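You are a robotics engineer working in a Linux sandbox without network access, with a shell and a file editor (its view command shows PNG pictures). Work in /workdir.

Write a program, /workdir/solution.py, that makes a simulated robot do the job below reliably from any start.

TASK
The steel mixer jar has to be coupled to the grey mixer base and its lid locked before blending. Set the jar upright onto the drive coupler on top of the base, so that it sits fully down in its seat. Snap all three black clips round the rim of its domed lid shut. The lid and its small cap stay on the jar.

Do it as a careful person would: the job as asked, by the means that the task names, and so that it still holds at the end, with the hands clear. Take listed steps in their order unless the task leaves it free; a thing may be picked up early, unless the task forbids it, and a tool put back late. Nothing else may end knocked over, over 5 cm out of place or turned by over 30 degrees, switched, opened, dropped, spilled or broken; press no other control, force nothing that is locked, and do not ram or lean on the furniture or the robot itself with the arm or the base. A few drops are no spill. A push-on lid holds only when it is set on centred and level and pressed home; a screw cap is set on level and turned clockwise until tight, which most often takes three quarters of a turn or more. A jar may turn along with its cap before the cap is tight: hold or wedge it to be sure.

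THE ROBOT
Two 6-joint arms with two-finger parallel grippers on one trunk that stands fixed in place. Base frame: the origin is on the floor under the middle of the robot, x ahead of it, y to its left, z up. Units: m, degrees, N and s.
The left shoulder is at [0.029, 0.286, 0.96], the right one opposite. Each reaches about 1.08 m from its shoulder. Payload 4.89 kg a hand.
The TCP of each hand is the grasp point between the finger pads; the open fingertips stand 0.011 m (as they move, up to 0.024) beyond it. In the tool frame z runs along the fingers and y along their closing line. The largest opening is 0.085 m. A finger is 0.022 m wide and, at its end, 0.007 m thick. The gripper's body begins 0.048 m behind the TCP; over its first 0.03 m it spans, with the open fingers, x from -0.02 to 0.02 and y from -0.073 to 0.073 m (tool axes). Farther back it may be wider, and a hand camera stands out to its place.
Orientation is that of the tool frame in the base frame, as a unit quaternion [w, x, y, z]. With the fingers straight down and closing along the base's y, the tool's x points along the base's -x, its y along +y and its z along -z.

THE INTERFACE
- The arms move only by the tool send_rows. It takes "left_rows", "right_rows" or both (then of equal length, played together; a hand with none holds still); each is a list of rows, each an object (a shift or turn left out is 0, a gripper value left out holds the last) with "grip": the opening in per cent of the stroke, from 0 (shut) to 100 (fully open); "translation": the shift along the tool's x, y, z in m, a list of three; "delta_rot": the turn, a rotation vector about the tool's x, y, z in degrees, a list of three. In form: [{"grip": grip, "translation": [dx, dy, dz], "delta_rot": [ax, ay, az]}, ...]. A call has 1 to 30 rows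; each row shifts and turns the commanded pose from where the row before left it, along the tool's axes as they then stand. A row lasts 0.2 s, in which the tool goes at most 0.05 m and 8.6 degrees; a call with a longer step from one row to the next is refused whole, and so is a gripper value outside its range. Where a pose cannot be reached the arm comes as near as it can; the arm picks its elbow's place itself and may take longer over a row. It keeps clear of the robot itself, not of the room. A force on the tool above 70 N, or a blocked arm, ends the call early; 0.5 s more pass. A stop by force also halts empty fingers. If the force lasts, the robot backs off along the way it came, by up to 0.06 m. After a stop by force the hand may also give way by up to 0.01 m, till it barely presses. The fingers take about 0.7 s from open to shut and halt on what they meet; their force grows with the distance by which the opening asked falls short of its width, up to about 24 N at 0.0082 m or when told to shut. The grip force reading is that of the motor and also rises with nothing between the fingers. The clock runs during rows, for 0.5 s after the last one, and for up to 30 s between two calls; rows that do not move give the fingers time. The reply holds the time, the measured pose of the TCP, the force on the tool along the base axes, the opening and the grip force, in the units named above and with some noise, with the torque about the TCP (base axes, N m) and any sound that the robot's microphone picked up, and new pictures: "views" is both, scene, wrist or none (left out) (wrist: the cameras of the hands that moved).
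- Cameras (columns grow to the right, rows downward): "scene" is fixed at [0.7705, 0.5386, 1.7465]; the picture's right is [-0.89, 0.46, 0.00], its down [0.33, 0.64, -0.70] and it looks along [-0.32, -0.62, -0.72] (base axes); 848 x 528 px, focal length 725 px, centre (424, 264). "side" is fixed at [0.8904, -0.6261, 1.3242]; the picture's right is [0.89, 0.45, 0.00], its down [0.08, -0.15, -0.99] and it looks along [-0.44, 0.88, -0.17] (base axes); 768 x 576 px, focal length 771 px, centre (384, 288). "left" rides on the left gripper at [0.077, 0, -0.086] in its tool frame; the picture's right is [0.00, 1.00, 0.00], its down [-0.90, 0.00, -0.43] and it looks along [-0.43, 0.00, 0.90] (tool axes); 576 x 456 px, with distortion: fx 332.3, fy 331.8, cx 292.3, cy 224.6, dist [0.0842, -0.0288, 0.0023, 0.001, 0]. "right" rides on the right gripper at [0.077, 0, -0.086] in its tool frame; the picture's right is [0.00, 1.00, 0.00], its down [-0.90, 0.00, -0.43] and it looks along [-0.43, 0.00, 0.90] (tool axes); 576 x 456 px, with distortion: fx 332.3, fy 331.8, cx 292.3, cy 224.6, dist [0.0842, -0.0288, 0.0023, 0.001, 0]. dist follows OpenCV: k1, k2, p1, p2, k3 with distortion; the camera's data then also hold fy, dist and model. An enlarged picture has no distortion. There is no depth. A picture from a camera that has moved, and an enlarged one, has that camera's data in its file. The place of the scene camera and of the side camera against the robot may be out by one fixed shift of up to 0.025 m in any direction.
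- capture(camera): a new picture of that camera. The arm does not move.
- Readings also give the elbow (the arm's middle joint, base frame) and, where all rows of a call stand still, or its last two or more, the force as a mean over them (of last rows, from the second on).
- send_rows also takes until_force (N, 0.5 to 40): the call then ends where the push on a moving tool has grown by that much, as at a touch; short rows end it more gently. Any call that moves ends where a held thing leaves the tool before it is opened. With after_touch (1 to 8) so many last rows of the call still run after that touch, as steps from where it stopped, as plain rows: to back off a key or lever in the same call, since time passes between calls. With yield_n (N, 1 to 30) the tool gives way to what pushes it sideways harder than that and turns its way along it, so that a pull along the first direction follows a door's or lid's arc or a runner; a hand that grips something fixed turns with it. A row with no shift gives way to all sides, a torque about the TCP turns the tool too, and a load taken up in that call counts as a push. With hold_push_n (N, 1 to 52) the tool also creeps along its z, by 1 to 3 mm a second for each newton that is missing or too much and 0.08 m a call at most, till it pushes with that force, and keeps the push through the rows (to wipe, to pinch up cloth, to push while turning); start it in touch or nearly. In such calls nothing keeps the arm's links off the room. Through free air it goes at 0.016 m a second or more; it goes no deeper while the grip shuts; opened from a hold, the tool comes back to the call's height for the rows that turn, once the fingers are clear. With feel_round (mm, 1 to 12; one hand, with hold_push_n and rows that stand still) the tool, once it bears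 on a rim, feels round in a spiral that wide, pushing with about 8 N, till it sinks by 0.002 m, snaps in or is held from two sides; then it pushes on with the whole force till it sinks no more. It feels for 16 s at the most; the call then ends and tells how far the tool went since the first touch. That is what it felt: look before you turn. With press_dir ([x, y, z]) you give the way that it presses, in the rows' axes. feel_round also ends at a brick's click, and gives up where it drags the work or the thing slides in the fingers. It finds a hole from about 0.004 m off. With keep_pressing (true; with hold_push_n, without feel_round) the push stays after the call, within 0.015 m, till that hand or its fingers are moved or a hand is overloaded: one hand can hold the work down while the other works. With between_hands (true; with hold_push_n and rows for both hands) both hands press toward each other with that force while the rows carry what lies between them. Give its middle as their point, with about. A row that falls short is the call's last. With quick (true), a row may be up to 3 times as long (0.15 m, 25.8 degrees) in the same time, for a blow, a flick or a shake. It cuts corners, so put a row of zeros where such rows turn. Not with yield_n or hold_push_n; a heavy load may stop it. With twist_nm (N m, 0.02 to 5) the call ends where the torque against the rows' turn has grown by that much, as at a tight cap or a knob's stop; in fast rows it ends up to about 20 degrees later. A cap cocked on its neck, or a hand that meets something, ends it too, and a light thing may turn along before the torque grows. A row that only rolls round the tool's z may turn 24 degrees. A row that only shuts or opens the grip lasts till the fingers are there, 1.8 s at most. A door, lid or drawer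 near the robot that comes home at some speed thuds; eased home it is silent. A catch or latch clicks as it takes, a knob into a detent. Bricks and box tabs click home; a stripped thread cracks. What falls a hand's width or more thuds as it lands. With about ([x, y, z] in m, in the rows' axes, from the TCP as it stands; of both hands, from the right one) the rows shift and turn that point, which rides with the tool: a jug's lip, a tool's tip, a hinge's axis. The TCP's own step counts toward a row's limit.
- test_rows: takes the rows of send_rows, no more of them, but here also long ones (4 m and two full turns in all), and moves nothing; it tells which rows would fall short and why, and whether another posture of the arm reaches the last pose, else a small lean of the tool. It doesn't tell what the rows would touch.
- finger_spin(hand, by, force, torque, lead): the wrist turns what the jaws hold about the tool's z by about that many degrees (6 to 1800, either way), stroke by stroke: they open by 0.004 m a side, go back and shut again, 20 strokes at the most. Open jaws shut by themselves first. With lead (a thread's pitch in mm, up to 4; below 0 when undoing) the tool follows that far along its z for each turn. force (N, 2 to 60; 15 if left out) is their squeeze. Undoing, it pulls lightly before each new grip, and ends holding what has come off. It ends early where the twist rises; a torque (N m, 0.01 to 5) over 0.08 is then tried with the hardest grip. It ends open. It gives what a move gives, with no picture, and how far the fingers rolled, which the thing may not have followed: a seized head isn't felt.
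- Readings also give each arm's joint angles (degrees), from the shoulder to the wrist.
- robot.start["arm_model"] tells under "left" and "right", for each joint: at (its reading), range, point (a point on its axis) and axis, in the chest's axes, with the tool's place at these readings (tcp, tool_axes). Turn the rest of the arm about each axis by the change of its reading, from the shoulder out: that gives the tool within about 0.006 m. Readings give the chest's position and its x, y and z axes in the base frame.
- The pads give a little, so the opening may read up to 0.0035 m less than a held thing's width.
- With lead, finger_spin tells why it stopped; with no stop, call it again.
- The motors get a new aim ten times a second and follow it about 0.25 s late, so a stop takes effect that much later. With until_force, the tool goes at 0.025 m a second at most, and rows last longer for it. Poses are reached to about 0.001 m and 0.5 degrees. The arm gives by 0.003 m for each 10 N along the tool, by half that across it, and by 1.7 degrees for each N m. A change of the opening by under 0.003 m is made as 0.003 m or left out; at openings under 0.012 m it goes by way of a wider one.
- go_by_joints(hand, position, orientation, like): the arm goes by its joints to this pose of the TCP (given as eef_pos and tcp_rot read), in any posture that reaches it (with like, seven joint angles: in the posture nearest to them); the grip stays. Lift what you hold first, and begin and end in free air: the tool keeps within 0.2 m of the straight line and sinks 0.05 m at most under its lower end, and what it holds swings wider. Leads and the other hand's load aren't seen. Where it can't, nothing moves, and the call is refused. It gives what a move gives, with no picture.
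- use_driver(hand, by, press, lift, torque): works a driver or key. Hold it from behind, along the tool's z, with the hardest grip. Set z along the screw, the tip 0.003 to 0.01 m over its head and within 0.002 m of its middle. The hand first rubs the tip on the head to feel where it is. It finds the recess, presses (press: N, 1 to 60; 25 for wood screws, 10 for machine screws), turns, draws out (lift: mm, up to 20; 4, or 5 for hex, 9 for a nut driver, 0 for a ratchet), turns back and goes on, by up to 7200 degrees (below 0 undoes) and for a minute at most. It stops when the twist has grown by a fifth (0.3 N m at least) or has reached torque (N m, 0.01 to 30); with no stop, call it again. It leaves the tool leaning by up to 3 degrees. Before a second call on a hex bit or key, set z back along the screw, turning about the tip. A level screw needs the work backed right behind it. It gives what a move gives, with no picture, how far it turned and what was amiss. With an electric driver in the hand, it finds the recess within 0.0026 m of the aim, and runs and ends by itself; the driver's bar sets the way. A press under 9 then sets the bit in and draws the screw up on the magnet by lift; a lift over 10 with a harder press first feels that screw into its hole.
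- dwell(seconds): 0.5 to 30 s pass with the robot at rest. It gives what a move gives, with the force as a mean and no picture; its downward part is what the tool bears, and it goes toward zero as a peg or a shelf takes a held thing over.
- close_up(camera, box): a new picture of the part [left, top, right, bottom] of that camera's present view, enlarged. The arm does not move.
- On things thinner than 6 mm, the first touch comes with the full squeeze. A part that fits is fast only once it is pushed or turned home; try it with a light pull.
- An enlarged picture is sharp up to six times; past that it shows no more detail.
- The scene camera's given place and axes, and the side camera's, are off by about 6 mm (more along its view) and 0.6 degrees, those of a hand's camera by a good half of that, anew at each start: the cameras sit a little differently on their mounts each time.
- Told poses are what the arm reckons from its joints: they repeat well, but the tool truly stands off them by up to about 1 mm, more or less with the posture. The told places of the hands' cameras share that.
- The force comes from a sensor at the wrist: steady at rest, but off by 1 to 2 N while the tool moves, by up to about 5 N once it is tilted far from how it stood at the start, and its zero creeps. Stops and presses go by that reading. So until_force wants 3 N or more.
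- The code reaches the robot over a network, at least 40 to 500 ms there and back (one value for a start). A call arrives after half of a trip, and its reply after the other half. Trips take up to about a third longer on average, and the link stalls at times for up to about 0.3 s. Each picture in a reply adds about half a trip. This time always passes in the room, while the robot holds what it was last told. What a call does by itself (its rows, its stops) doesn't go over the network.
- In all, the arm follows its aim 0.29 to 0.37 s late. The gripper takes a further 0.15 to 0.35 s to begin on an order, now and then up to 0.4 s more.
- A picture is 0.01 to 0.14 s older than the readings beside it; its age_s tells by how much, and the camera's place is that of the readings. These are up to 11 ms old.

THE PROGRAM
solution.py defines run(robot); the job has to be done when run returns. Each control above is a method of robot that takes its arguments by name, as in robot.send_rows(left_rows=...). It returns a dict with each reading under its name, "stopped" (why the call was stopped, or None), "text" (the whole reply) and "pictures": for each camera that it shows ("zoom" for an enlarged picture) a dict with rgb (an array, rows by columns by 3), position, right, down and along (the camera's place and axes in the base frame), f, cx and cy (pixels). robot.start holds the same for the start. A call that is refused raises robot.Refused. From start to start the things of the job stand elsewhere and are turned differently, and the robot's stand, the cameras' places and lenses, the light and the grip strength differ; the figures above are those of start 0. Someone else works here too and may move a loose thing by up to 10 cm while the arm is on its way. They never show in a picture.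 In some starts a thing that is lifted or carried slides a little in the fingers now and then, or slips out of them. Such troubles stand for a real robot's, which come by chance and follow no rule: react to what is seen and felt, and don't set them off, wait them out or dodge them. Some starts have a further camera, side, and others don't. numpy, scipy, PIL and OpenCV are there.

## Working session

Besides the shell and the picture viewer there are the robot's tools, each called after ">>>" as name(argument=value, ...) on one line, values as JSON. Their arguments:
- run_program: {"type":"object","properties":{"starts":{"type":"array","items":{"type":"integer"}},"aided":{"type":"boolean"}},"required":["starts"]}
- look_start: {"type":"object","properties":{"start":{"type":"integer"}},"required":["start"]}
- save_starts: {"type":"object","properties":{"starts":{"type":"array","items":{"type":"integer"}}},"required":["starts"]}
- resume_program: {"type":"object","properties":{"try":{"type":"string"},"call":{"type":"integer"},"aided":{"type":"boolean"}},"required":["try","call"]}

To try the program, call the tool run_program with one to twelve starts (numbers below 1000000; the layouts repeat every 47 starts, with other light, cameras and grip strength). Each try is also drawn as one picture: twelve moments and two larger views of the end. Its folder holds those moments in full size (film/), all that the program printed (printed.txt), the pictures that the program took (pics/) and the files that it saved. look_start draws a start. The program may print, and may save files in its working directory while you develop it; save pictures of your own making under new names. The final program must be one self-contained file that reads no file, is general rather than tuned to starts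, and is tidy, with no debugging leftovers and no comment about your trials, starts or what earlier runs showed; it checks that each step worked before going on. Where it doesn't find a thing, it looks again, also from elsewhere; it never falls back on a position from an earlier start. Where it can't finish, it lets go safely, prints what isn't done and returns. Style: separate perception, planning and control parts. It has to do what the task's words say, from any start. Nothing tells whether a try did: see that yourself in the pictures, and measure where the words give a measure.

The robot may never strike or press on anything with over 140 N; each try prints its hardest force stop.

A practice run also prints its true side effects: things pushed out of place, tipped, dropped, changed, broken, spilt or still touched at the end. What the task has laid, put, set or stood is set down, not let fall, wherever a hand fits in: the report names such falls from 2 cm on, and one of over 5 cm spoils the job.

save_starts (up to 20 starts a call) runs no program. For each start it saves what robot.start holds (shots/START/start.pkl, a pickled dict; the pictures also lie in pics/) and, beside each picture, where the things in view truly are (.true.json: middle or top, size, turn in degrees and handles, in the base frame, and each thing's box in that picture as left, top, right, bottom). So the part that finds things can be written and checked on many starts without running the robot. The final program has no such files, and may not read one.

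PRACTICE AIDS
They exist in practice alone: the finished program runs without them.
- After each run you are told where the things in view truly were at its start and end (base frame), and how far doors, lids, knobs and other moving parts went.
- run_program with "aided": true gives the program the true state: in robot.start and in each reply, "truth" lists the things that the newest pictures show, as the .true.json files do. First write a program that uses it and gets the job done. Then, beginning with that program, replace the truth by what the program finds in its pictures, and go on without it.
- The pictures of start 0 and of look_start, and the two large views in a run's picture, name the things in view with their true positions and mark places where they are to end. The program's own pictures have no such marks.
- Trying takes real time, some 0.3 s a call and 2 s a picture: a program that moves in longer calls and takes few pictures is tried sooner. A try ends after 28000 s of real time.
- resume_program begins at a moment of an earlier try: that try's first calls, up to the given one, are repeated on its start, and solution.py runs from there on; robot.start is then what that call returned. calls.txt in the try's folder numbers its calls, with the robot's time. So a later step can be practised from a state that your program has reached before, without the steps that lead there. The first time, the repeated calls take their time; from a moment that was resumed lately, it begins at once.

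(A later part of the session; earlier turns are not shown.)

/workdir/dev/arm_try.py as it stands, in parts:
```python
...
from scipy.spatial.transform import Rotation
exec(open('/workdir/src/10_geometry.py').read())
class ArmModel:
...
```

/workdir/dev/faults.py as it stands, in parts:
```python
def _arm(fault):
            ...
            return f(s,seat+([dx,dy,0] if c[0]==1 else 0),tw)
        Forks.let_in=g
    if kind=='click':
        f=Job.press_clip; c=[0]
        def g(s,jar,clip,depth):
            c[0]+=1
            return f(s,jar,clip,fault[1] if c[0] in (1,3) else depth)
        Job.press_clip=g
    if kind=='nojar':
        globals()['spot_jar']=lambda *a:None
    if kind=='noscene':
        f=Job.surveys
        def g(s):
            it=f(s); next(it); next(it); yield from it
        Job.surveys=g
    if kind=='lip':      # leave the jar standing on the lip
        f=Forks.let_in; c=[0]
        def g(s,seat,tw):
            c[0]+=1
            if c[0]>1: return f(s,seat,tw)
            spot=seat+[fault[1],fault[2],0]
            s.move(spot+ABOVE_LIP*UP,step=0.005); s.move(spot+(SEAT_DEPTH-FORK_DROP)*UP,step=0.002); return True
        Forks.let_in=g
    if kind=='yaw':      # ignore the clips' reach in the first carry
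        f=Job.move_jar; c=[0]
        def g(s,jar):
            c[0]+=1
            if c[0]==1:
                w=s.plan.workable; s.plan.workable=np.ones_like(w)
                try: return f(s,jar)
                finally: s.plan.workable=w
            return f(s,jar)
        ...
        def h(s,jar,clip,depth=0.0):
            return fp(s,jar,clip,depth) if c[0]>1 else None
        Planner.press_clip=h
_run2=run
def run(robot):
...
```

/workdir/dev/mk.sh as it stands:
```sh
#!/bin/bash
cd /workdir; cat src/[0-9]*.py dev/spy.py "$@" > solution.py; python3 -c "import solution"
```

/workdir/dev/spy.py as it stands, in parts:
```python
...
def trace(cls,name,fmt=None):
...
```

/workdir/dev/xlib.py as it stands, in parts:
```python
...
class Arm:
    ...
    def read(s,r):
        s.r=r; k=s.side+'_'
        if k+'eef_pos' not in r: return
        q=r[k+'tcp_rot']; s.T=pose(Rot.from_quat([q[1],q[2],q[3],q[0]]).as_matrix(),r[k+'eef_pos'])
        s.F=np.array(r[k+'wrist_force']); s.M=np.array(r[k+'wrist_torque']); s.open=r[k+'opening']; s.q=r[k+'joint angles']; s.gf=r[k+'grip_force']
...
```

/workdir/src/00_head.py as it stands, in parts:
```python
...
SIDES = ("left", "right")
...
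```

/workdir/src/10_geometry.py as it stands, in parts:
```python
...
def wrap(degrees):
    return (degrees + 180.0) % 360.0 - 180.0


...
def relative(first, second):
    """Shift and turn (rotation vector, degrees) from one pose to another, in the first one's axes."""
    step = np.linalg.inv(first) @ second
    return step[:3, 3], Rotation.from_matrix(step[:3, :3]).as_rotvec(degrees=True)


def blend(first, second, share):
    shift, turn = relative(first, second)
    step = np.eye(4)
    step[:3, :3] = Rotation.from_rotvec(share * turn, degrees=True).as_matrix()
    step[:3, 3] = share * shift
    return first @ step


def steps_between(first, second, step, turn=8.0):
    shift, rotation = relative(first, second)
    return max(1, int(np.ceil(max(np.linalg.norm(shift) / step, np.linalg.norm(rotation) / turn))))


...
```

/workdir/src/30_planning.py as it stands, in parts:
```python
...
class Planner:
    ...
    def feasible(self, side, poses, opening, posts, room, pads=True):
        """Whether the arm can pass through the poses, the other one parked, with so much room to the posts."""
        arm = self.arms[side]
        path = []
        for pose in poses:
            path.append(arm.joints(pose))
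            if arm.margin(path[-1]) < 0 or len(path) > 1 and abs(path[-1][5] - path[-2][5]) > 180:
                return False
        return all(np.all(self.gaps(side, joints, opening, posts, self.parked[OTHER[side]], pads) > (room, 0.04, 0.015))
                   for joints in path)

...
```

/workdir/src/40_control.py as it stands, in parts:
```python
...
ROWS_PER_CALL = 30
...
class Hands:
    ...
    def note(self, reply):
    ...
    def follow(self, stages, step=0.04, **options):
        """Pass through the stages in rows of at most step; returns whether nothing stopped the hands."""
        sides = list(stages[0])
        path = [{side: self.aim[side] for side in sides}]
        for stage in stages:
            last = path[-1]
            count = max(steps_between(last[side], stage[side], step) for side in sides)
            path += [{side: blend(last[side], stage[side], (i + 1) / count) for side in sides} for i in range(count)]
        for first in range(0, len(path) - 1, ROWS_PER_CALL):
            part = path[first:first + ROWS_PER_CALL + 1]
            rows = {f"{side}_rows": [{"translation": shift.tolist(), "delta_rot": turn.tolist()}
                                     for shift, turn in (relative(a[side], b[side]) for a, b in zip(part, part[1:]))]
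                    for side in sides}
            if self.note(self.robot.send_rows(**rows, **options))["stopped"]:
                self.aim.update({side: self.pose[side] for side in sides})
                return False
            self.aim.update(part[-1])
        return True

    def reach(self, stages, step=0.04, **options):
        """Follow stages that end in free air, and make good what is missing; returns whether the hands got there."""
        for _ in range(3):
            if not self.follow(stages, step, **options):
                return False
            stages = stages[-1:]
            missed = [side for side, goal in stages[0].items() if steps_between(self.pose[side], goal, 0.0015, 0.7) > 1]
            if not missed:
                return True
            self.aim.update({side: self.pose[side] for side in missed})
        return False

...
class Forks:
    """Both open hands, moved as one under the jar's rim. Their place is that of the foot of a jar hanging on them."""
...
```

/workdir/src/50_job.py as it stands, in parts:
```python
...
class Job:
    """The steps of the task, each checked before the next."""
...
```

```bash
cd /workdir/runs/021_start23; tr -d '\0' < log.txt | sed 's/array//g'; python3 - <<'E'
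import re,numpy as np
np.set_printoptions(precision=1,suppress=True,linewidth=170)
t=open('texts.txt').read().split('time_s: ')[1:]
for b in t:
    g=lambda k:np.array(eval(re.search(k+r': (\[.*\])',b).group(1)))
    l,r=g('left_eef_pos')*1000,g('right_eef_pos')*1000
    print(b.split('\n')[0],(l+r)/2,'dist %.1f dz %.1f az %.1f'%(np.linalg.norm(l-r),l[2]-r[2],np.degrees(np.arctan2(*(l-r)[1::-1]))),g('left_wrist_force'),g('right_wrist_force'))
E
```

```text
mv 207.8 105.0 [493.3 -30.2 892. ] [([-3.5,  1.6, -7.1]), ([-3.8,  1.5, -7.2])] [([ 0.1, -0. , -0.3]), ([ 0.1, -0.2,  0.1])]
86.4 [ 487.4  -31.8 1064.8] dist 141.7 dz 0.3 az 100.4 [ 2.5 -1.2 -5.3] [-0.9 -3.  -7. ]
91.4 [ 487.8  -31.2 1271.7] dist 141.8 dz -0.2 az 100.5 [ 2.8  0.5 -4.8] [-1.3 -5.1 -7.1]
97.4 [ 744.2  100.2 1270.7] dist 142.4 dz 0.1 az 93.4 [ 2.9 -1.  -5.4] [-1.4 -3.8 -7. ]
99.9 [ 744.   100.  1255.7] dist 142.3 dz -0.4 az 93.2 [ 2.2 -1.1 -4.2] [-1.1 -3.6 -6.4]
102.5 [ 743.8  100.2 1248.9] dist 141.9 dz 0.1 az 93.2 [ 2.7 -0.8 -4.5] [-1.2 -4.  -6.9]
105.2 [ 743.9   99.8 1239.5] dist 142.5 dz -0.8 az 93.2 [ 2.8 -1.  -4.6] [-0.9 -4.  -6.9]
108.5 [ 744.2  101.  1239.7] dist 139.7 dz -0.1 az 80.6 [ 3.3  1.1 -5.9] [-1.8 -6.9 -7. ]
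109.4 [ 744.3  101.6 1239.3] dist 141.7 dz -0.7 az 81.1 [ 2.8 -1.6 -5. ] [-0.8 -4.2 -7.8]
110.8 [ 744.3  101.5 1249.2] dist 141.9 dz -0.7 az 80.7 [ 3.1 -0.9 -5.9] [-0.7 -4.3 -7.4]
114.1 [ 744.2   98.5 1248.8] dist 145.1 dz 0.3 az 105.7 [ 2.6 -0.9 -4.7] [-0.6 -3.4 -6.6]
115.8 [ 743.6   98.5 1240.7] dist 144.3 dz -0.4 az 105.6 [ 2.2 -1.6  0.3] [-0.9 -2.3 -1.6]
120.3 [ 744.   101.1 1240.5] dist 141.6 dz -0.3 az 81.8 [ 1.   2.2 -0.6] [ 0.7 -7.1 -1.9]
121.1 [ 743.9  101.3 1240.7] dist 143.9 dz -0.2 az 81.1 [ 2.1 -2.2  0. ] [-0.4 -4.1 -2.5]
122.6 [ 743.5  101.5 1248.5] dist 144.8 dz -0.3 az 81.3 [ 1.2 -0.3 -6.5] [-1.6 -4.5 -7.7]
125.9 [ 743.9   98.5 1248.8] dist 146.3 dz 0.3 az 105.8 [ 3.2  0.6 -4.4] [-1.2 -4.2 -6.6]
127.5 [ 744.5   98.4 1239.1] dist 146.8 dz 0.0 az 105.9 [ 2.4 -0.6 -4.3] [-1.  -3.2 -6.4]
132.1 [ 743.8  101.2 1239.6] dist 142.4 dz -0.7 az 81.3 [ 4.2  1.3 -5.4] [-2.7 -6.4 -7.4]
132.9 [ 744.   101.2 1239.1] dist 144.8 dz -1.0 az 81.8 [ 1.9 -1.5 -5.2] [-0.9 -3.6 -7.5]
134.3 [ 744.   101.6 1248.4] dist 146.5 dz -0.3 az 81.5 [ 2.3 -0.8 -6.2] [-1.  -4.1 -7.3]
137.6 [ 743.8   98.3 1249.1] dist 149.0 dz -0.8 az 105.9 [ 2.6  0.3 -4.3] [-1.1 -3.3 -6.5]
139.3 [ 743.5   98.5 1240.5] dist 148.8 dz -0.5 az 105.8 [ 2.  -1.9  0.7] [-1.  -2.2 -1.6]
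143.8 [ 743.5  101.5 1240.9] dist 145.5 dz -0.6 az 81.9 [ 1.4  1.7 -0.1] [ 0.2 -6.8 -2.9]
144.7 [ 743.5  101.5 1240.1] dist 147.5 dz 0.2 az 82.0 [ 1.3 -2.1 -0.7] [-0.5 -3.9 -2.9]
146.1 [ 743.8  101.9 1248.5] dist 147.9 dz 0.4 az 82.1 [ 2.   0.  -5.8] [-1.6 -4.  -7.8]
149.4 [ 743.7   98.5 1248.7] dist 150.8 dz 0.0 az 105.6 [ 2.6 -1.2 -5.4] [-1.5 -3.3 -6.1]
151.0 [ 743.2   98.8 1240.5] dist 150.5 dz 0.2 az 105.7 [ 2.4 -1.4  0.7] [-0.7 -2.2 -1.8]
155.6 [ 743.3  101.4 1240.4] dist 146.7 dz 0.1 az 82.3 [ 2.2  2.2 -1.9] [-0.9 -7.  -4.4]
156.6 [ 743.4  101.  1240.4] dist 149.7 dz -0.4 az 82.6 [ 2.2 -1.6 -1.2] [-0.4 -3.2 -2.9]
158.0 [ 743.1  101.5 1248.6] dist 150.1 dz -0.4 az 82.3 [ 2.1 -0.8 -6.6] [-1.5 -3.9 -8.2]
161.4 [ 743.2   98.4 1248.6] dist 152.8 dz -0.5 az 105.8 [ 1.3 -0.9 -4.2] [-2.  -2.9 -6.3]
163.0 [ 743.5   97.9 1238.8] dist 153.0 dz -0.2 az 105.7 [ 0.7 -0.6 -4.8] [-0.9 -4.  -5.1]
167.6 [ 743.8  101.3 1239.7] dist 148.8 dz -0.4 az 82.4 [ 4.1  2.1 -4.8] [-2.5 -6.8 -7.6]
168.4 [ 743.6  101.3 1238.5] dist 150.5 dz 0.0 az 82.5 [ 2.5 -1.6 -5.3] [-0.4 -3.3 -7.6]
169.9 [ 743.8  101.5 1248.3] dist 152.1 dz -1.0 az 82.6 [ 3.  -0.9 -5.4] [-0.9 -4.  -7.9]
173.1 [ 743.5   98.4 1248.8] dist 155.2 dz -0.3 az 105.7 [ 2.8 -0.1 -4.8] [-1.5 -4.  -6.4]
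174.8 [ 743.1   98.7 1240.2] dist 155.1 dz 0.5 az 105.8 [ 1.8 -1.   0.8] [-1.8 -2.  -2. ]
179.4 [ 743.8  101.6 1240. ] dist 150.2 dz 0.1 az 83.0 [ 3.   1.6 -0.7] [-0.9 -5.5 -4.2]
180.3 [ 743.3  101.  1240.2] dist 153.0 dz -0.5 az 82.9 [ 1.6 -1.7 -0.8] [-0.5 -3.9 -2.5]
181.7 [ 743.4  101.2 1248. ] dist 153.8 dz -0.1 az 83.0 [ 1.6 -0.9 -5.7] [-1.3 -4.  -7.7]
185.0 [ 743.1   98.6 1248.6] dist 156.9 dz -0.4 az 105.7 [ 2.  -1.  -4.9] [-1.5 -3.4 -5.7]
186.6 [ 743.2   97.8 1239.4] dist 157.3 dz -0.1 az 105.7 [ 0.9 -1.  -3.5] [-2.  -3.2 -4.5]
191.2 [ 743.2  101.2 1239.5] dist 152.4 dz -0.1 az 82.9 [ 4.   0.7 -5. ] [-1.9 -6.8 -7.4]
192.0 [ 743.3  100.8 1239. ] dist 154.8 dz -0.3 az 83.2 [ 2.  -1.3 -3.7] [-1.1 -3.7 -6. ]
193.5 [ 743.5  101.2 1248.1] dist 155.7 dz -0.3 az 83.3 [ 2.5 -0.8 -5.9] [-1.4 -4.4 -7.3]
196.7 [ 743.3   98.4 1248.3] dist 159.1 dz 0.0 az 106.0 [ 2.8 -0.9 -3.6] [-1.3 -3.4 -5. ]
198.6 [ 743.4   98.3 1270.7] dist 159.9 dz 0.1 az 105.9 [ 2.7  0.3 -5.5] [-1.5 -3.3 -6.7]
202.2 [ 486.4  -31.8 1270.3] dist 159.0 dz -0.5 az 100.9 [ 3.4  3.4 -4.5] [-1.4 -6.9 -6.5]
205.1 [ 485.6  -32.2 1065.5] dist 158.4 dz 0.6 az 101.2 [ 1.5  1.9 -1.9] [-2.1 -5.4 -3.8]
207.8 [ 486.5  -31.6 1046.7] dist 157.3 dz 0.2 az 101.1 [ 1.8 -0.2  1.5] [-0.9 -2.5 -1.8]
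```

```bash
cd /workdir; cat > solution.py <<'E'
import numpy as np
from scipy.spatial.transform import Rotation as R
np.set_printoptions(precision=2,suppress=True)
def P(r): return np.array(r['left_eef_pos']),R.from_quat(np.roll(r['left_tcp_rot'],-1))
def run(robot):
    last=robot.dwell(seconds=0.5)
    def test(t,d,calls=3):
        nonlocal last
        p0,r0=P(last)
        for _ in range(calls): last=robot.send_rows(left_rows=[{'translation':t,'delta_rot':d}]*30)
        p1,r1=P(last); n=30*calls
        print(np.array(t)*1e3*n,np.array(d)*n,'->',r0.inv().apply(p1-p0)*1e3,(r0.inv()*r1).as_rotvec(degrees=True))
    test([0.00004,0.00006,0.00014],[0,0,0])
    test([0.00024,-0.00026,-0.00044],[0,0,0])
    test([0,0,0],[0.04,0.06,0.14])
    test([0,0,0],[0.014,-0.026,-0.244])
    test([0,0,0],[0.004,0.006,0.004],6)
E
```

```text
(no output)
```

>>> run_program(starts=[23])

```text
start 23: the program ran to its end; ended at 121 s after 19 calls; force stops 0; side effects: none; picture: runs/022_start23/film.png
truly, at the start (base frame, m): steel mixer jar middle [0.493, -0.014, 0.986], turned 89.0 degrees; mixer jar seat top [0.75, 0.1, 1.08], turned -90.0 degrees; lid clip middle [0.457, -0.102, 1.094], turned to 95.0 degrees (shut 0.0, open 95.0); lid clip middle [0.573, -0.022, 1.094], turned to 95.0 degrees (shut 0.0, open 95.0); lid clip middle [0.448, 0.037, 1.094], turned to 95.0 degrees (shut 0.0, open 95.0); small feed cap middle [0.493, -0.03, 1.165], turned 89.0 degrees; domed lid middle [0.493, -0.03, 1.111], turned 89.0 degrees; overload reset button middle [0.695, 0.039, 1.032], slid to -0.0 (shut 0.0, open 0.003); peeled garlic clove middle [0.647, -0.176, 0.912], turned -167.0 degrees; peeled garlic clove middle [0.653, -0.198, 0.912],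 turned -104.0 degrees; ramekin middle [0.655, -0.295, 0.923], turned -90.0 degrees; peeled garlic clove middle [0.668, -0.201, 0.913], turned -41.0 degrees; speed dial middle [0.662, 0.053, 0.97], turned to 0.0 degrees (shut 0.0, open 120.0); peeled garlic clove middle [0.662, -0.163, 0.913], turned 144.0 degrees; drive coupler middle [0.75, 0.1, 1.075], turned to -0.0 degrees (shut 0.0, open 360.0); dip dish middle [0.665, -0.185, 0.913], turned -90.0 degrees
truly, at the end (base frame, m): steel mixer jar middle [0.493, -0.014, 0.986], turned 89.0 degrees; mixer jar seat top [0.75, 0.1, 1.08], turned -90.0 degrees; lid clip middle [0.457, -0.102, 1.094], turned to 95.0 degrees (shut 0.0, open 95.0); lid clip middle [0.573, -0.022, 1.094], turned to 95.0 degrees (shut 0.0, open 95.0); lid clip middle [0.448, 0.037, 1.094], turned to 95.0 degrees (shut 0.0, open 95.0); small feed cap middle [0.493, -0.03, 1.165], turned 89.0 degrees; domed lid middle [0.493, -0.03, 1.111], turned 89.0 degrees; peeled garlic clove middle [0.647, -0.176, 0.912], turned -167.0 degrees; peeled garlic clove middle [0.653, -0.198, 0.912], turned -104.0 degrees; ramekin middle [0.655, -0.295, 0.923], turned -90.0 degrees; peeled garlic clove middle [0.668, -0.201, 0.913], turned -41.0 degrees; peeled garlic clove middle [0.662, -0.163, 0.913], turned 144.0 degrees; dip dish middle [0.665, -0.185, 0.913], turned -90.0 degrees; peeled garlic clove middle [0.676, -0.173, 0.913], turned 80.0 degrees; peeled garlic clove middle [0.681, -0.189, 0.912], turned 19.0 degrees
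truly, parts that move: lid clip turns from 0 (shut) to 95 (open) degrees: 95 at the start, 95 to 95 on the way, 95 at the end; lid clip turns from 0 (shut) to 95 (open) degrees: 95 at the start, 95 to 95 on the way, 95 at the end; lid clip turns from 0 (shut) to 95 (open) degrees: 95 at the start, 95 to 95 on the way, 95 at the end; overload reset button slides from 0 (shut) to 3 (open) mm: -0 at the start, -0 to -0 on the way, -0 at the end; speed dial turns from 0 (shut) to 120 (open) degrees: 0 at the start, 0 to 0 on the way, 0 at the end; drive coupler turns from 0 (shut) to 360 (open) degrees: -0 at the start, -0 to -0 on the way, -0 at the end
[ 3.6  5.4 12.6] [0 0 0] -> [-0.2  9.1  8.8] [0. 0. 0.]
[ 21.6 -23.4 -39.6] [0 0 0] -> [ 18.3 -27.1 -35.6] [0. 0. 0.]
[0. 0. 0.] [ 3.6  5.4 12.6] -> [ 0.2  0.3 -0.4] [ 3.68  5.52 12.53]
[0. 0. 0.] [  1.26  -2.34 -21.96] -> [-0.11 -0.6  -0.17] [  0.88  -3.01 -21.36]
[0. 0. 0.] [0.72 1.08 0.72] -> [-0.39 -0.06 -0.02] [ 0.08  1.96 -0.07]
```

```bash
cd /workdir; python3 - <<'E'
p='src/10_geometry.py'; s=open(p).read()
old=s[s.index("def blend("):s.index("def steps_between")]
new='''def stepped(pose, shift, turn):
    """The pose after a shift and a turn in its own axes."""
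    step = np.eye(4)
    step[:3, :3], step[:3, 3] = Rotation.from_rotvec(turn, degrees=True).as_matrix(), shift
    return pose @ step


def blend(first, second, share):
    shift, turn = relative(first, second)
    return stepped(first, share * shift, share * turn)


'''
s=s.replace(old,new); open(p,'w').write(s)
p='src/40_control.py'; s=open(p).read()
old=s[s.index("        for first in range(0, len(path) - 1, ROWS_PER_CALL):"):s.index("    def reach(")]
new='''        return all(self.send(path[first:first + ROWS_PER_CALL], options) for first in range(1, len(path), ROWS_PER_CALL))

    def send(self, stages, options):
        """One row a stage. The robot rounds rows, so each is rounded here and the next one makes up for it."""
        aim, rows = {side: self.aim[side] for side in stages[0]}, {}
        for stage in stages:
            for side, pose in stage.items():
                shift, turn = relative(aim[side], pose)
                shift, turn = shift.round(4), turn.round(2)
                rows.setdefault(f"{side}_rows", []).append({"translation": shift.tolist(), "delta_rot": turn.tolist()})
                aim[side] = stepped(aim[side], shift, turn)
        stopped = self.note(self.robot.send_rows(**rows, **options))["stopped"]
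        self.aim.update({side: self.pose[side] for side in aim} if stopped else aim)
        return not stopped

'''
s=s.replace(old,new)
s=s.replace('''        sides = list(stages[0])
        path = [{side: self.aim[side] for side in sides}]
        for stage in stages:
            last = path[-1]
            count = max(steps_between(last[side], stage[side], step) for side in sides)
            path += [{side: blend(last[side], stage[side], (i + 1) / count) for side in sides} for i in range(count)]
        return all(self.send(path[first:first + ROWS_PER_CALL], options) for first in range(1, len(path), ROWS_PER_CALL))
''','''        path = []
        for last, stage in zip([self.aim, *stages], stages):
            count = max(steps_between(last[side], stage[side], step) for side in stage)
            path += [{side: blend(last[side], stage[side], (i + 1) / count) for side in stage} for i in range(count)]
        return all(self.send(path[i:i + ROWS_PER_CALL], options) for i in range(0, len(path), ROWS_PER_CALL))
''')
open(p,'w').write(s)
E
awk 'length>120{print FILENAME": "FNR}' src/*.py
cat > dev/f1.py <<'E'

FAULTS={23:('seat',0.02,0.015),24:('seat',-0.012,0.0),25:('lip',0.006,0.0),28:('skip',)}
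_fm=Forks.move
def _move(s,*a,**k):
    r=_fm(s,*a,**k); h=s.hands
    e=[relative(h.aim[x],h.pose[x]) for x in SIDES]
    print('mv',G['spy'].last['time_s'],s.azimuth,(s.foot*1000).round(1),[(x[0]*1000).round(1) for x in e],[x[1].round(1) for x in e],file=open('log.txt','a'))
    return r
Forks.move=_move
trace(Forks,'lower',lambda a,r:'%.2f'%r[0])
E
python3 - <<'E'
p='/workdir/dev/faults.py'; s=open(p).read()
s=s.replace("    if kind=='nojar':","""    if kind=='skip':
        f=Job.press_clip; c=[0]
        def g(s,jar,clip,depth):
            c[0]+=1
            return c[0]==1 if c[0] in (1,3) else f(s,jar,clip,depth)
        Job.press_clip=g
    if kind=='nojar':""")
open(p,'w').write(s)
E
bash dev/mk.sh dev/table.py dev/f1.py dev/faults.py
```

```text
(no output)
```

>>> run_program(starts=[23,24,25,28])

```text
start 23: the program ran to its end; ended at 366 s after 197 calls; force stops 0; side effects: none; picture: runs/023_start23/film.png
truly, at the start (base frame, m): steel mixer jar middle [0.493, -0.014, 0.986], turned 89.0 degrees; mixer jar seat top [0.75, 0.1, 1.08], turned -90.0 degrees; lid clip middle [0.457, -0.102, 1.094], turned to 95.0 degrees (shut 0.0, open 95.0); lid clip middle [0.573, -0.022, 1.094], turned to 95.0 degrees (shut 0.0, open 95.0); lid clip middle [0.448, 0.037, 1.094], turned to 95.0 degrees (shut 0.0, open 95.0); small feed cap middle [0.493, -0.03, 1.165], turned 89.0 degrees; domed lid middle [0.493, -0.03, 1.111], turned 89.0 degrees; overload reset button middle [0.695, 0.039, 1.032], slid to -0.0 (shut 0.0, open 0.003); peeled garlic clove middle [0.647, -0.176, 0.912], turned -167.0 degrees; peeled garlic clove middle [0.653, -0.198, 0.912], turned -104.0 degrees; ramekin middle [0.655, -0.295, 0.923], turned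 -90.0 degrees; peeled garlic clove middle [0.668, -0.201, 0.913], turned -41.0 degrees; speed dial middle [0.662, 0.053, 0.97], turned to 0.0 degrees (shut 0.0, open 120.0); peeled garlic clove middle [0.662, -0.163, 0.913], turned 144.0 degrees; drive coupler middle [0.75, 0.1, 1.075], turned to -0.0 degrees (shut 0.0, open 360.0); dip dish middle [0.665, -0.185, 0.913], turned -90.0 degrees
truly, at the end (base frame, m): steel mixer jar middle [0.761, 0.109, 1.166], turned 38.0 degrees; lid clip middle [0.67, 0.083, 1.259], turned to -0.0 degrees (shut 0.0, open 95.0); lid clip middle [0.805, 0.041, 1.259], turned to -0.0 degrees (shut 0.0, open 95.0); lid clip middle [0.774, 0.175, 1.259], turned to -0.0 degrees (shut 0.0, open 95.0)
truly, parts that move: lid clip turns from 0 (shut) to 95 (open) degrees: 95 at the start, 95 to 95 on the way, 95 at the end; lid clip turns from 0 (shut) to 95 (open) degrees: 95 at the start, 95 to 95 on the way, 95 at the end; lid clip turns from 0 (shut) to 95 (open) degrees: 95 at the start, 95 to 95 on the way, 95 at the end; overload reset button slides from 0 (shut) to 3 (open) mm: -0 at the start, -0 to -0 on the way, -0 at the end; speed dial turns from 0 (shut) to 120 (open) degrees: 0 at the start, 0 to 0 on the way, 0 at the end; drive coupler turns from 0 (shut) to 360 (open) degrees: -0 at the start, -0 to 6 on the way, 2.2 at the end; top drawer slides from 0 (shut) to 475 (open) mm: 0 at the start, 0 to 0 on the way, 0 at the end; lid clip turns from 0 (shut) to 95 (open) degrees: 95 at the start, 95 to 95 on the way, 95 at the end
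FAULT ('seat', 0.02, 0.015); spot_seat 0.65; spot_jar [501.3 -37.2 900. ] None; calibrate [ 749.6  100.6 1080.6]; measure_jar 0.72 [492.4 -29.6 900.3] 89.0; turn_jar left -45; measure_jar 0.69 [492.4 -31.  900.6] 45.0; take_up 105.0 True 8.8; lower 1.10; missed -84; lower 1.13; missed -80; lower 1.20; missed 44; lower 1.12; missed -68; lower 1.13; missed -74; lower 1.26; missed -138; lower 1.17; missed -94; lower 1.28; missed 146; lower 1.19; missed -138; lower 1.26; missed 146; lower 1.29; missed 138; lower 1.30; missed 140; lower 1.28; missed 129; lower 1.27; missed 164; lower 1.26; missed 122; lower 1.27; missed 127; let_in False [7.  4.5]; put_back ; spot_seat 0.64; calibrate [ 749.6  100.4 1080.9]; measure_jar 0.69 [496.7 -29.2 900.4] 40.0; take_up 100.0 True 10.2; lower 0.02; lower -0.04; lower 0.81; let_in True [0. 0.]; measure_jar 0.70 [ 749.4   99.8 1080.9] 37.5; measure_jar 0.71 [ 748.5   98.5 1081. ] 37.5; open_clips set();

start 24: the program ran to its end; ended at 408 s after 188 calls; force stops 0; side effects: none; picture: runs/023_start24/film.png
truly, at the start (base frame, m): steel mixer jar middle [0.442, 0.039, 0.986], turned 27.0 degrees; mixer jar seat top [0.7, 0.1, 1.08], turned -90.0 degrees; lid clip middle [0.348, 0.031, 1.094], turned to 95.0 degrees (shut 0.0, open 95.0); lid clip middle [0.472, -0.035, 1.094], turned to 95.0 degrees (shut 0.0, open 95.0); lid clip middle [0.466, 0.102, 1.094], turned to 95.0 degrees (shut 0.0, open 95.0); small feed cap middle [0.428, 0.032, 1.165], turned 27.0 degrees; domed lid middle [0.428, 0.032, 1.111], turned 27.0 degrees; overload reset button middle [0.645, 0.039, 1.032], slid to -0.0 (shut 0.0, open 0.003)
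truly, at the end (base frame, m): steel mixer jar middle [0.713, 0.108, 1.166], turned 25.0 degrees; mixer jar seat top [0.7, 0.1, 1.08], turned -90.0 degrees; lid clip middle [0.618, 0.102, 1.259], turned to -0.0 degrees (shut 0.0, open 95.0); lid clip middle [0.741, 0.033, 1.259], turned to -0.0 degrees (shut 0.0, open 95.0); lid clip middle [0.739, 0.171, 1.259], turned to -0.0 degrees (shut 0.0, open 95.0)
truly, parts that move: lid clip turns from 0 (shut) to 95 (open) degrees: 95 at the start, 95 to 95 on the way, 95 at the end; lid clip turns from 0 (shut) to 95 (open) degrees: 95 at the start, 95 to 95 on the way, 95 at the end; lid clip turns from 0 (shut) to 95 (open) degrees: 95 at the start, 95 to 95 on the way, 95 at the end; overload reset button slides from 0 (shut) to 3 (open) mm: -0 at the start, -0 to -0 on the way, -0 at the end; drive coupler turns from 0 (shut) to 360 (open) degrees: -0 at the start, -1.8 to 0.3 on the way, 0.2 at the end; speed dial turns from 0 (shut) to 120 (open) degrees: 0 at the start, 0 to 0 on the way, -0 at the end; lid clip turns from 0 (shut) to 95 (open) degrees: 95 at the start, 95 to 95 on the way, 95 at the end; lid clip turns from 0 (shut) to 95 (open) degrees: 95 at the start, 95 to 95 on the way, 95 at the end
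FAULT ('seat', -0.012, 0.0); spot_seat 0.71; spot_jar [439.5  34.4 900. ] None; calibrate [ 700.2  100.1 1082.2]; measure_jar 0.65 [428.3  32.1 900.7] 27.0; take_up 95.0 True 10.8; lower 0.72; missed 87; lower 0.93; missed 125; lower 0.87; missed 132; lower 0.91; missed 174; lower 0.94; missed 168; lower 1.01; missed 155; lower 1.00; missed -164; lower 0.96; missed -171; lower 0.92; missed -150; lower 0.99; missed -92; lower 0.93; missed -100; lower 0.92; missed -77; lower 0.80; missed -12; lower 0.77; missed -20; lower 0.81; missed -119; lower 0.74; missed -1; let_in False [12.  1.]; put_back ; spot_seat 0.71; calibrate [ 700.2  100.4 1082.5]; measure_jar 0.68 [429.2  30.3 901.1] 26.5; take_up 95.0 True 10.0; lower 0.69; missed -80; lower 0.07; lower 0.10; lower 1.10; let_in True [-0.5  2. ]; measure_jar 0.67 [ 699.1  101.  1081.5] 25.5; measure_jar 0.66 [ 698.8  101.4 1081.5] 25.5; open_clips set();

start 25: the program ran to its end; ended at 171 s after 59 calls; force stops 0; side effects: none; picture: runs/023_start25/film.png
truly, at the start (base frame, m): steel mixer jar middle [0.447, 0.003, 0.986], turned -173.0 degrees; mixer jar seat top [0.75, 0.2, 1.08], turned -90.0 degrees; lid clip middle [0.539, -0.021, 1.094], turned to 95.0 degrees (shut 0.0, open 95.0); lid clip middle [0.444, 0.083, 1.094], turned to 95.0 degrees (shut 0.0, open 95.0); lid clip middle [0.403, -0.048, 1.094], turned to 95.0 degrees (shut 0.0, open 95.0); small feed cap middle [0.463, 0.005, 1.165], turned -173.0 degrees; domed lid middle [0.463, 0.005, 1.111], turned -173.0 degrees; overload reset button middle [0.695, 0.139, 1.032], slid to -0.0 (shut 0.0, open 0.003); drive coupler middle [0.75, 0.2, 1.075], turned to -0.0 degrees (shut 0.0, open 360.0); speed dial middle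 [0.662, 0.153, 0.97], turned to 0.0 degrees (shut 0.0, open 120.0); ramekin middle [0.655, -0.195, 0.923], turned -90.0 degrees; peeled garlic clove middle [0.653, -0.097, 0.912], turned -104.0 degrees; peeled garlic clove middle [0.647, -0.076, 0.912], turned -167.0 degrees; peeled garlic clove middle [0.668, -0.101, 0.913], turned -41.0 degrees; lemon juice jug middle [0.665, -0.355, 0.94], turned 110.0 degrees; mixer grinder middle [0.75, 0.2, 0.998], turned -90.0 degrees
truly, at the end (base frame, m): steel mixer jar middle [0.733, 0.204, 1.166], turned 166.0 degrees; mixer jar seat top [0.75, 0.2, 1.08], turned -90.0 degrees; lid clip middle [0.811, 0.148, 1.259], turned to -0.0 degrees (shut 0.0, open 95.0); lid clip middle [0.759, 0.28, 1.259], turned to -0.0 degrees (shut 0.0, open 95.0); lid clip middle [0.674, 0.172, 1.259], turned to -0.0 degrees (shut 0.0, open 95.0)
truly, parts that move: lid clip turns from 0 (shut) to 95 (open) degrees: 95 at the start, 95 to 95 on the way, 95 at the end; lid clip turns from 0 (shut) to 95 (open) degrees: 95 at the start, 95 to 95 on the way, 95 at the end; lid clip turns from 0 (shut) to 95 (open) degrees: 95 at the start, 95 to 95 on the way, 95 at the end; overload reset button slides from 0 (shut) to 3 (open) mm: -0 at the start, -0 to -0 on the way, -0 at the end; drive coupler turns from 0 (shut) to 360 (open) degrees: -0 at the start, -0 to 15.8 on the way, 15.8 at the end; speed dial turns from 0 (shut) to 120 (open) degrees: 0 at the start, 0 to 0 on the way, 0 at the end; lid clip turns from 0 (shut) to 95 (open) degrees: 95 at the start, 95 to 95 on the way, 95 at the end; lid clip turns from 0 (shut) to 95 (open) degrees: 95 at the start, 95 to 95 on the way, 95 at the end
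FAULT ('lip', 0.006, 0.0); spot_seat 0.71; spot_jar [473.   11.5 900. ] None; calibrate [ 749.5  199.5 1081.5]; measure_jar 0.64 [462.4   4.2 901. ] -172.5; take_up 107.5 True 9.5; measure_jar 0.65 [ 749.8  198.4 1081.5] 166.5; measure_jar 0.63 [ 748.7  199.1 1080.9] 166.5; open_clips set();

start 28: the program ran to its end; ended at 254 s after 87 calls; force stops 0; side effects: none; picture: runs/023_start28/film.png
truly, at the start (base frame, m): steel mixer jar middle [0.517, -0.103, 0.986], turned 73.0 degrees; mixer jar seat top [0.8, 0.1, 1.08], turned -90.0 degrees; lid clip middle [0.457, -0.177, 1.094], turned to 95.0 degrees (shut 0.0, open 95.0); lid clip middle [0.591, -0.132, 1.094], turned to 95.0 degrees (shut 0.0, open 95.0); lid clip middle [0.488, -0.042, 1.094], turned to 95.0 degrees (shut 0.0, open 95.0); small feed cap middle [0.512, -0.118, 1.165], turned 73.0 degrees; domed lid middle [0.512, -0.118, 1.111], turned 73.0 degrees
truly, at the end (base frame, m): steel mixer jar middle [0.811, 0.108, 1.166], turned 37.0 degrees; lid clip middle [0.72, 0.083, 1.259], turned to -0.0 degrees (shut 0.0, open 95.0); lid clip middle [0.854, 0.041, 1.259], turned to -0.0 degrees (shut 0.0, open 95.0); lid clip middle [0.824, 0.175, 1.259], turned to -0.0 degrees (shut 0.0, open 95.0)
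truly, parts that move: lid clip turns from 0 (shut) to 95 (open) degrees: 95 at the start, 95 to 95 on the way, 95 at the end; lid clip turns from 0 (shut) to 95 (open) degrees: 95 at the start, 95 to 95 on the way, 95 at the end; lid clip turns from 0 (shut) to 95 (open) degrees: 95 at the start, 95 to 95 on the way, 95 at the end; drive coupler turns from 0 (shut) to 360 (open) degrees: -0 at the start, -3.6 to 2 on the way, -3.6 at the end; overload reset button slides from 0 (shut) to 3 (open) mm: -0 at the start, -0 to -0 on the way, -0 at the end; speed dial turns from 0 (shut) to 120 (open) degrees: 0 at the start, 0 to 0 on the way, -0 at the end; lid clip turns from 0 (shut) to 95 (open) degrees: 95 at the start, 95 to 95 on the way, 95 at the end; lid clip turns from 0 (shut) to 95 (open) degrees: 95 at the start, 95 to 95 on the way, 95 at the end
FAULT ('skip',); spot_seat 0.69; spot_jar [ 509.6 -112.3  900. ] None; calibrate [ 800.   100.  1079.8]; measure_jar 0.67 [ 511.7 -117.6  899.4] 73.5; turn_jar left -30; measure_jar 0.67 [ 512.5 -118.5  899.4] 44.5; take_up 105.0 True 10.5; lower 0.03; lower -0.05; lower 0.85; let_in True [0. 0.]; measure_jar 0.68 [ 799.8  100.7 1079.9] 37.5; measure_jar 0.68 [ 800.6  101.  1079.6] 37.0; open_clips {0, 2}; measure_jar 0.52 [ 799.8   98.2 1080.1] 37.5; open_clips set();
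```

```bash
cd /workdir; sed 's/array//g' runs/023_start24/log.txt | awk 'NR%9==1' | cut -c1-150
python3 - <<'E'
p='/workdir/dev/faults.py'; s=open(p).read()
a=s.index("    if kind=='yaw':"); b=s.index("_run2=run")
s=s[:a]+'''    if kind=='yaw':      # the first carry ends at a yaw that is then deemed unworkable
        f=Job.carry_jar; c=[0]
        def g(s,jar,carry):
            f(s,jar,carry); c[0]+=1
            if c[0]==1:
                y=s.plan.jar.yaw; s.plan.workable[np.abs(wrap(np.arange(0,360,5.)-y))<fault[1]]=False
                fp=s.plan.press_clip
                s.plan.press_clip=lambda jar,clip,depth=0.0: None if abs(wrap(jar.yaw-y))<fault[1]-5 else fp(jar,clip,depth)
        Job.carry_jar=g
'''+s[b:]
open(p,'w').write(s)
E
cat > dev/f1.py <<'E'

FAULTS={25:('lip',0.013,0.004),24:('lip',-0.004,-0.012),22:('yaw',12),27:('yaw',40),29:('nojar',),20:('noscene',)}
trace(Forks,'lower',lambda a,r:'%.2f'%r[0])
E
bash dev/mk.sh dev/table.py dev/f1.py dev/faults.py
```

```text
mv 70.7 95.0 [428.3  32.1 910.7] [([-1.4,  0.1,  0.3]), ([-0.6,  0.4,  0.6])] [([-0. , -0.1, -0.2]), ([0.1, 0.1, 0.1])]
mv 100.1 95.0 [ 689.2   96.6 1103.2] [([-1.1, -0.1,  0.3]), ([-0.6, -0. ,  0.5])] [([ 0.1, -0.1, -0. ]), ([0. , 0.1, 0.2])]
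mv 121.4 95.0 [ 694.2   94.1 1103.2] [([-1.3,  0. , -0. ]), ([-1.3,  0.2, -0.3])] [([ 0.2, -0.1, -0.2]), ([-0.1,  0.1,  0.4])]
mv 142.4 95.0 [ 700.2   93.6 1103.2] [([-1.3, -0.1, -0.1]), ([-1. ,  0.5, -0.1])] [([ 0.2, -0.1, -0.2]), ([-0. ,  0.1,  0.3])]
mv 163.5 95.0 [ 700.2   98.1 1103.2] [([-1.4, -0.1,  0. ]), ([-0.7,  0.3, -0.2])] [([ 0.1, -0.1, -0. ]), ([-0. ,  0.1,  0.3])]
mv 184.5 95.0 [ 698.7  100.1 1103.2] [([-1.3, -0.1,  0.3]), ([-0.5, -0. ,  0.3])] [([-0.1, -0.1, -0.1]), ([0. , 0.1, 0.2])]
mv 209.1 95.0 [428.3  32.1 892.7] [([0. , 0.3, 0. ]), ([-0.1,  0.3, -0.1])] [([ 0.1, -0.1, -0. ]), ([-0. ,  0.1, -0. ])]
mv 308.8 95.0 [ 699.7  102.4 1087. ] [([-1.3, -0.3,  0.2]), ([-0.3,  0.7,  0.3])] [([-0.1, -0.1, -0.1]), ([-0. , -0. ,  0.1])]
```

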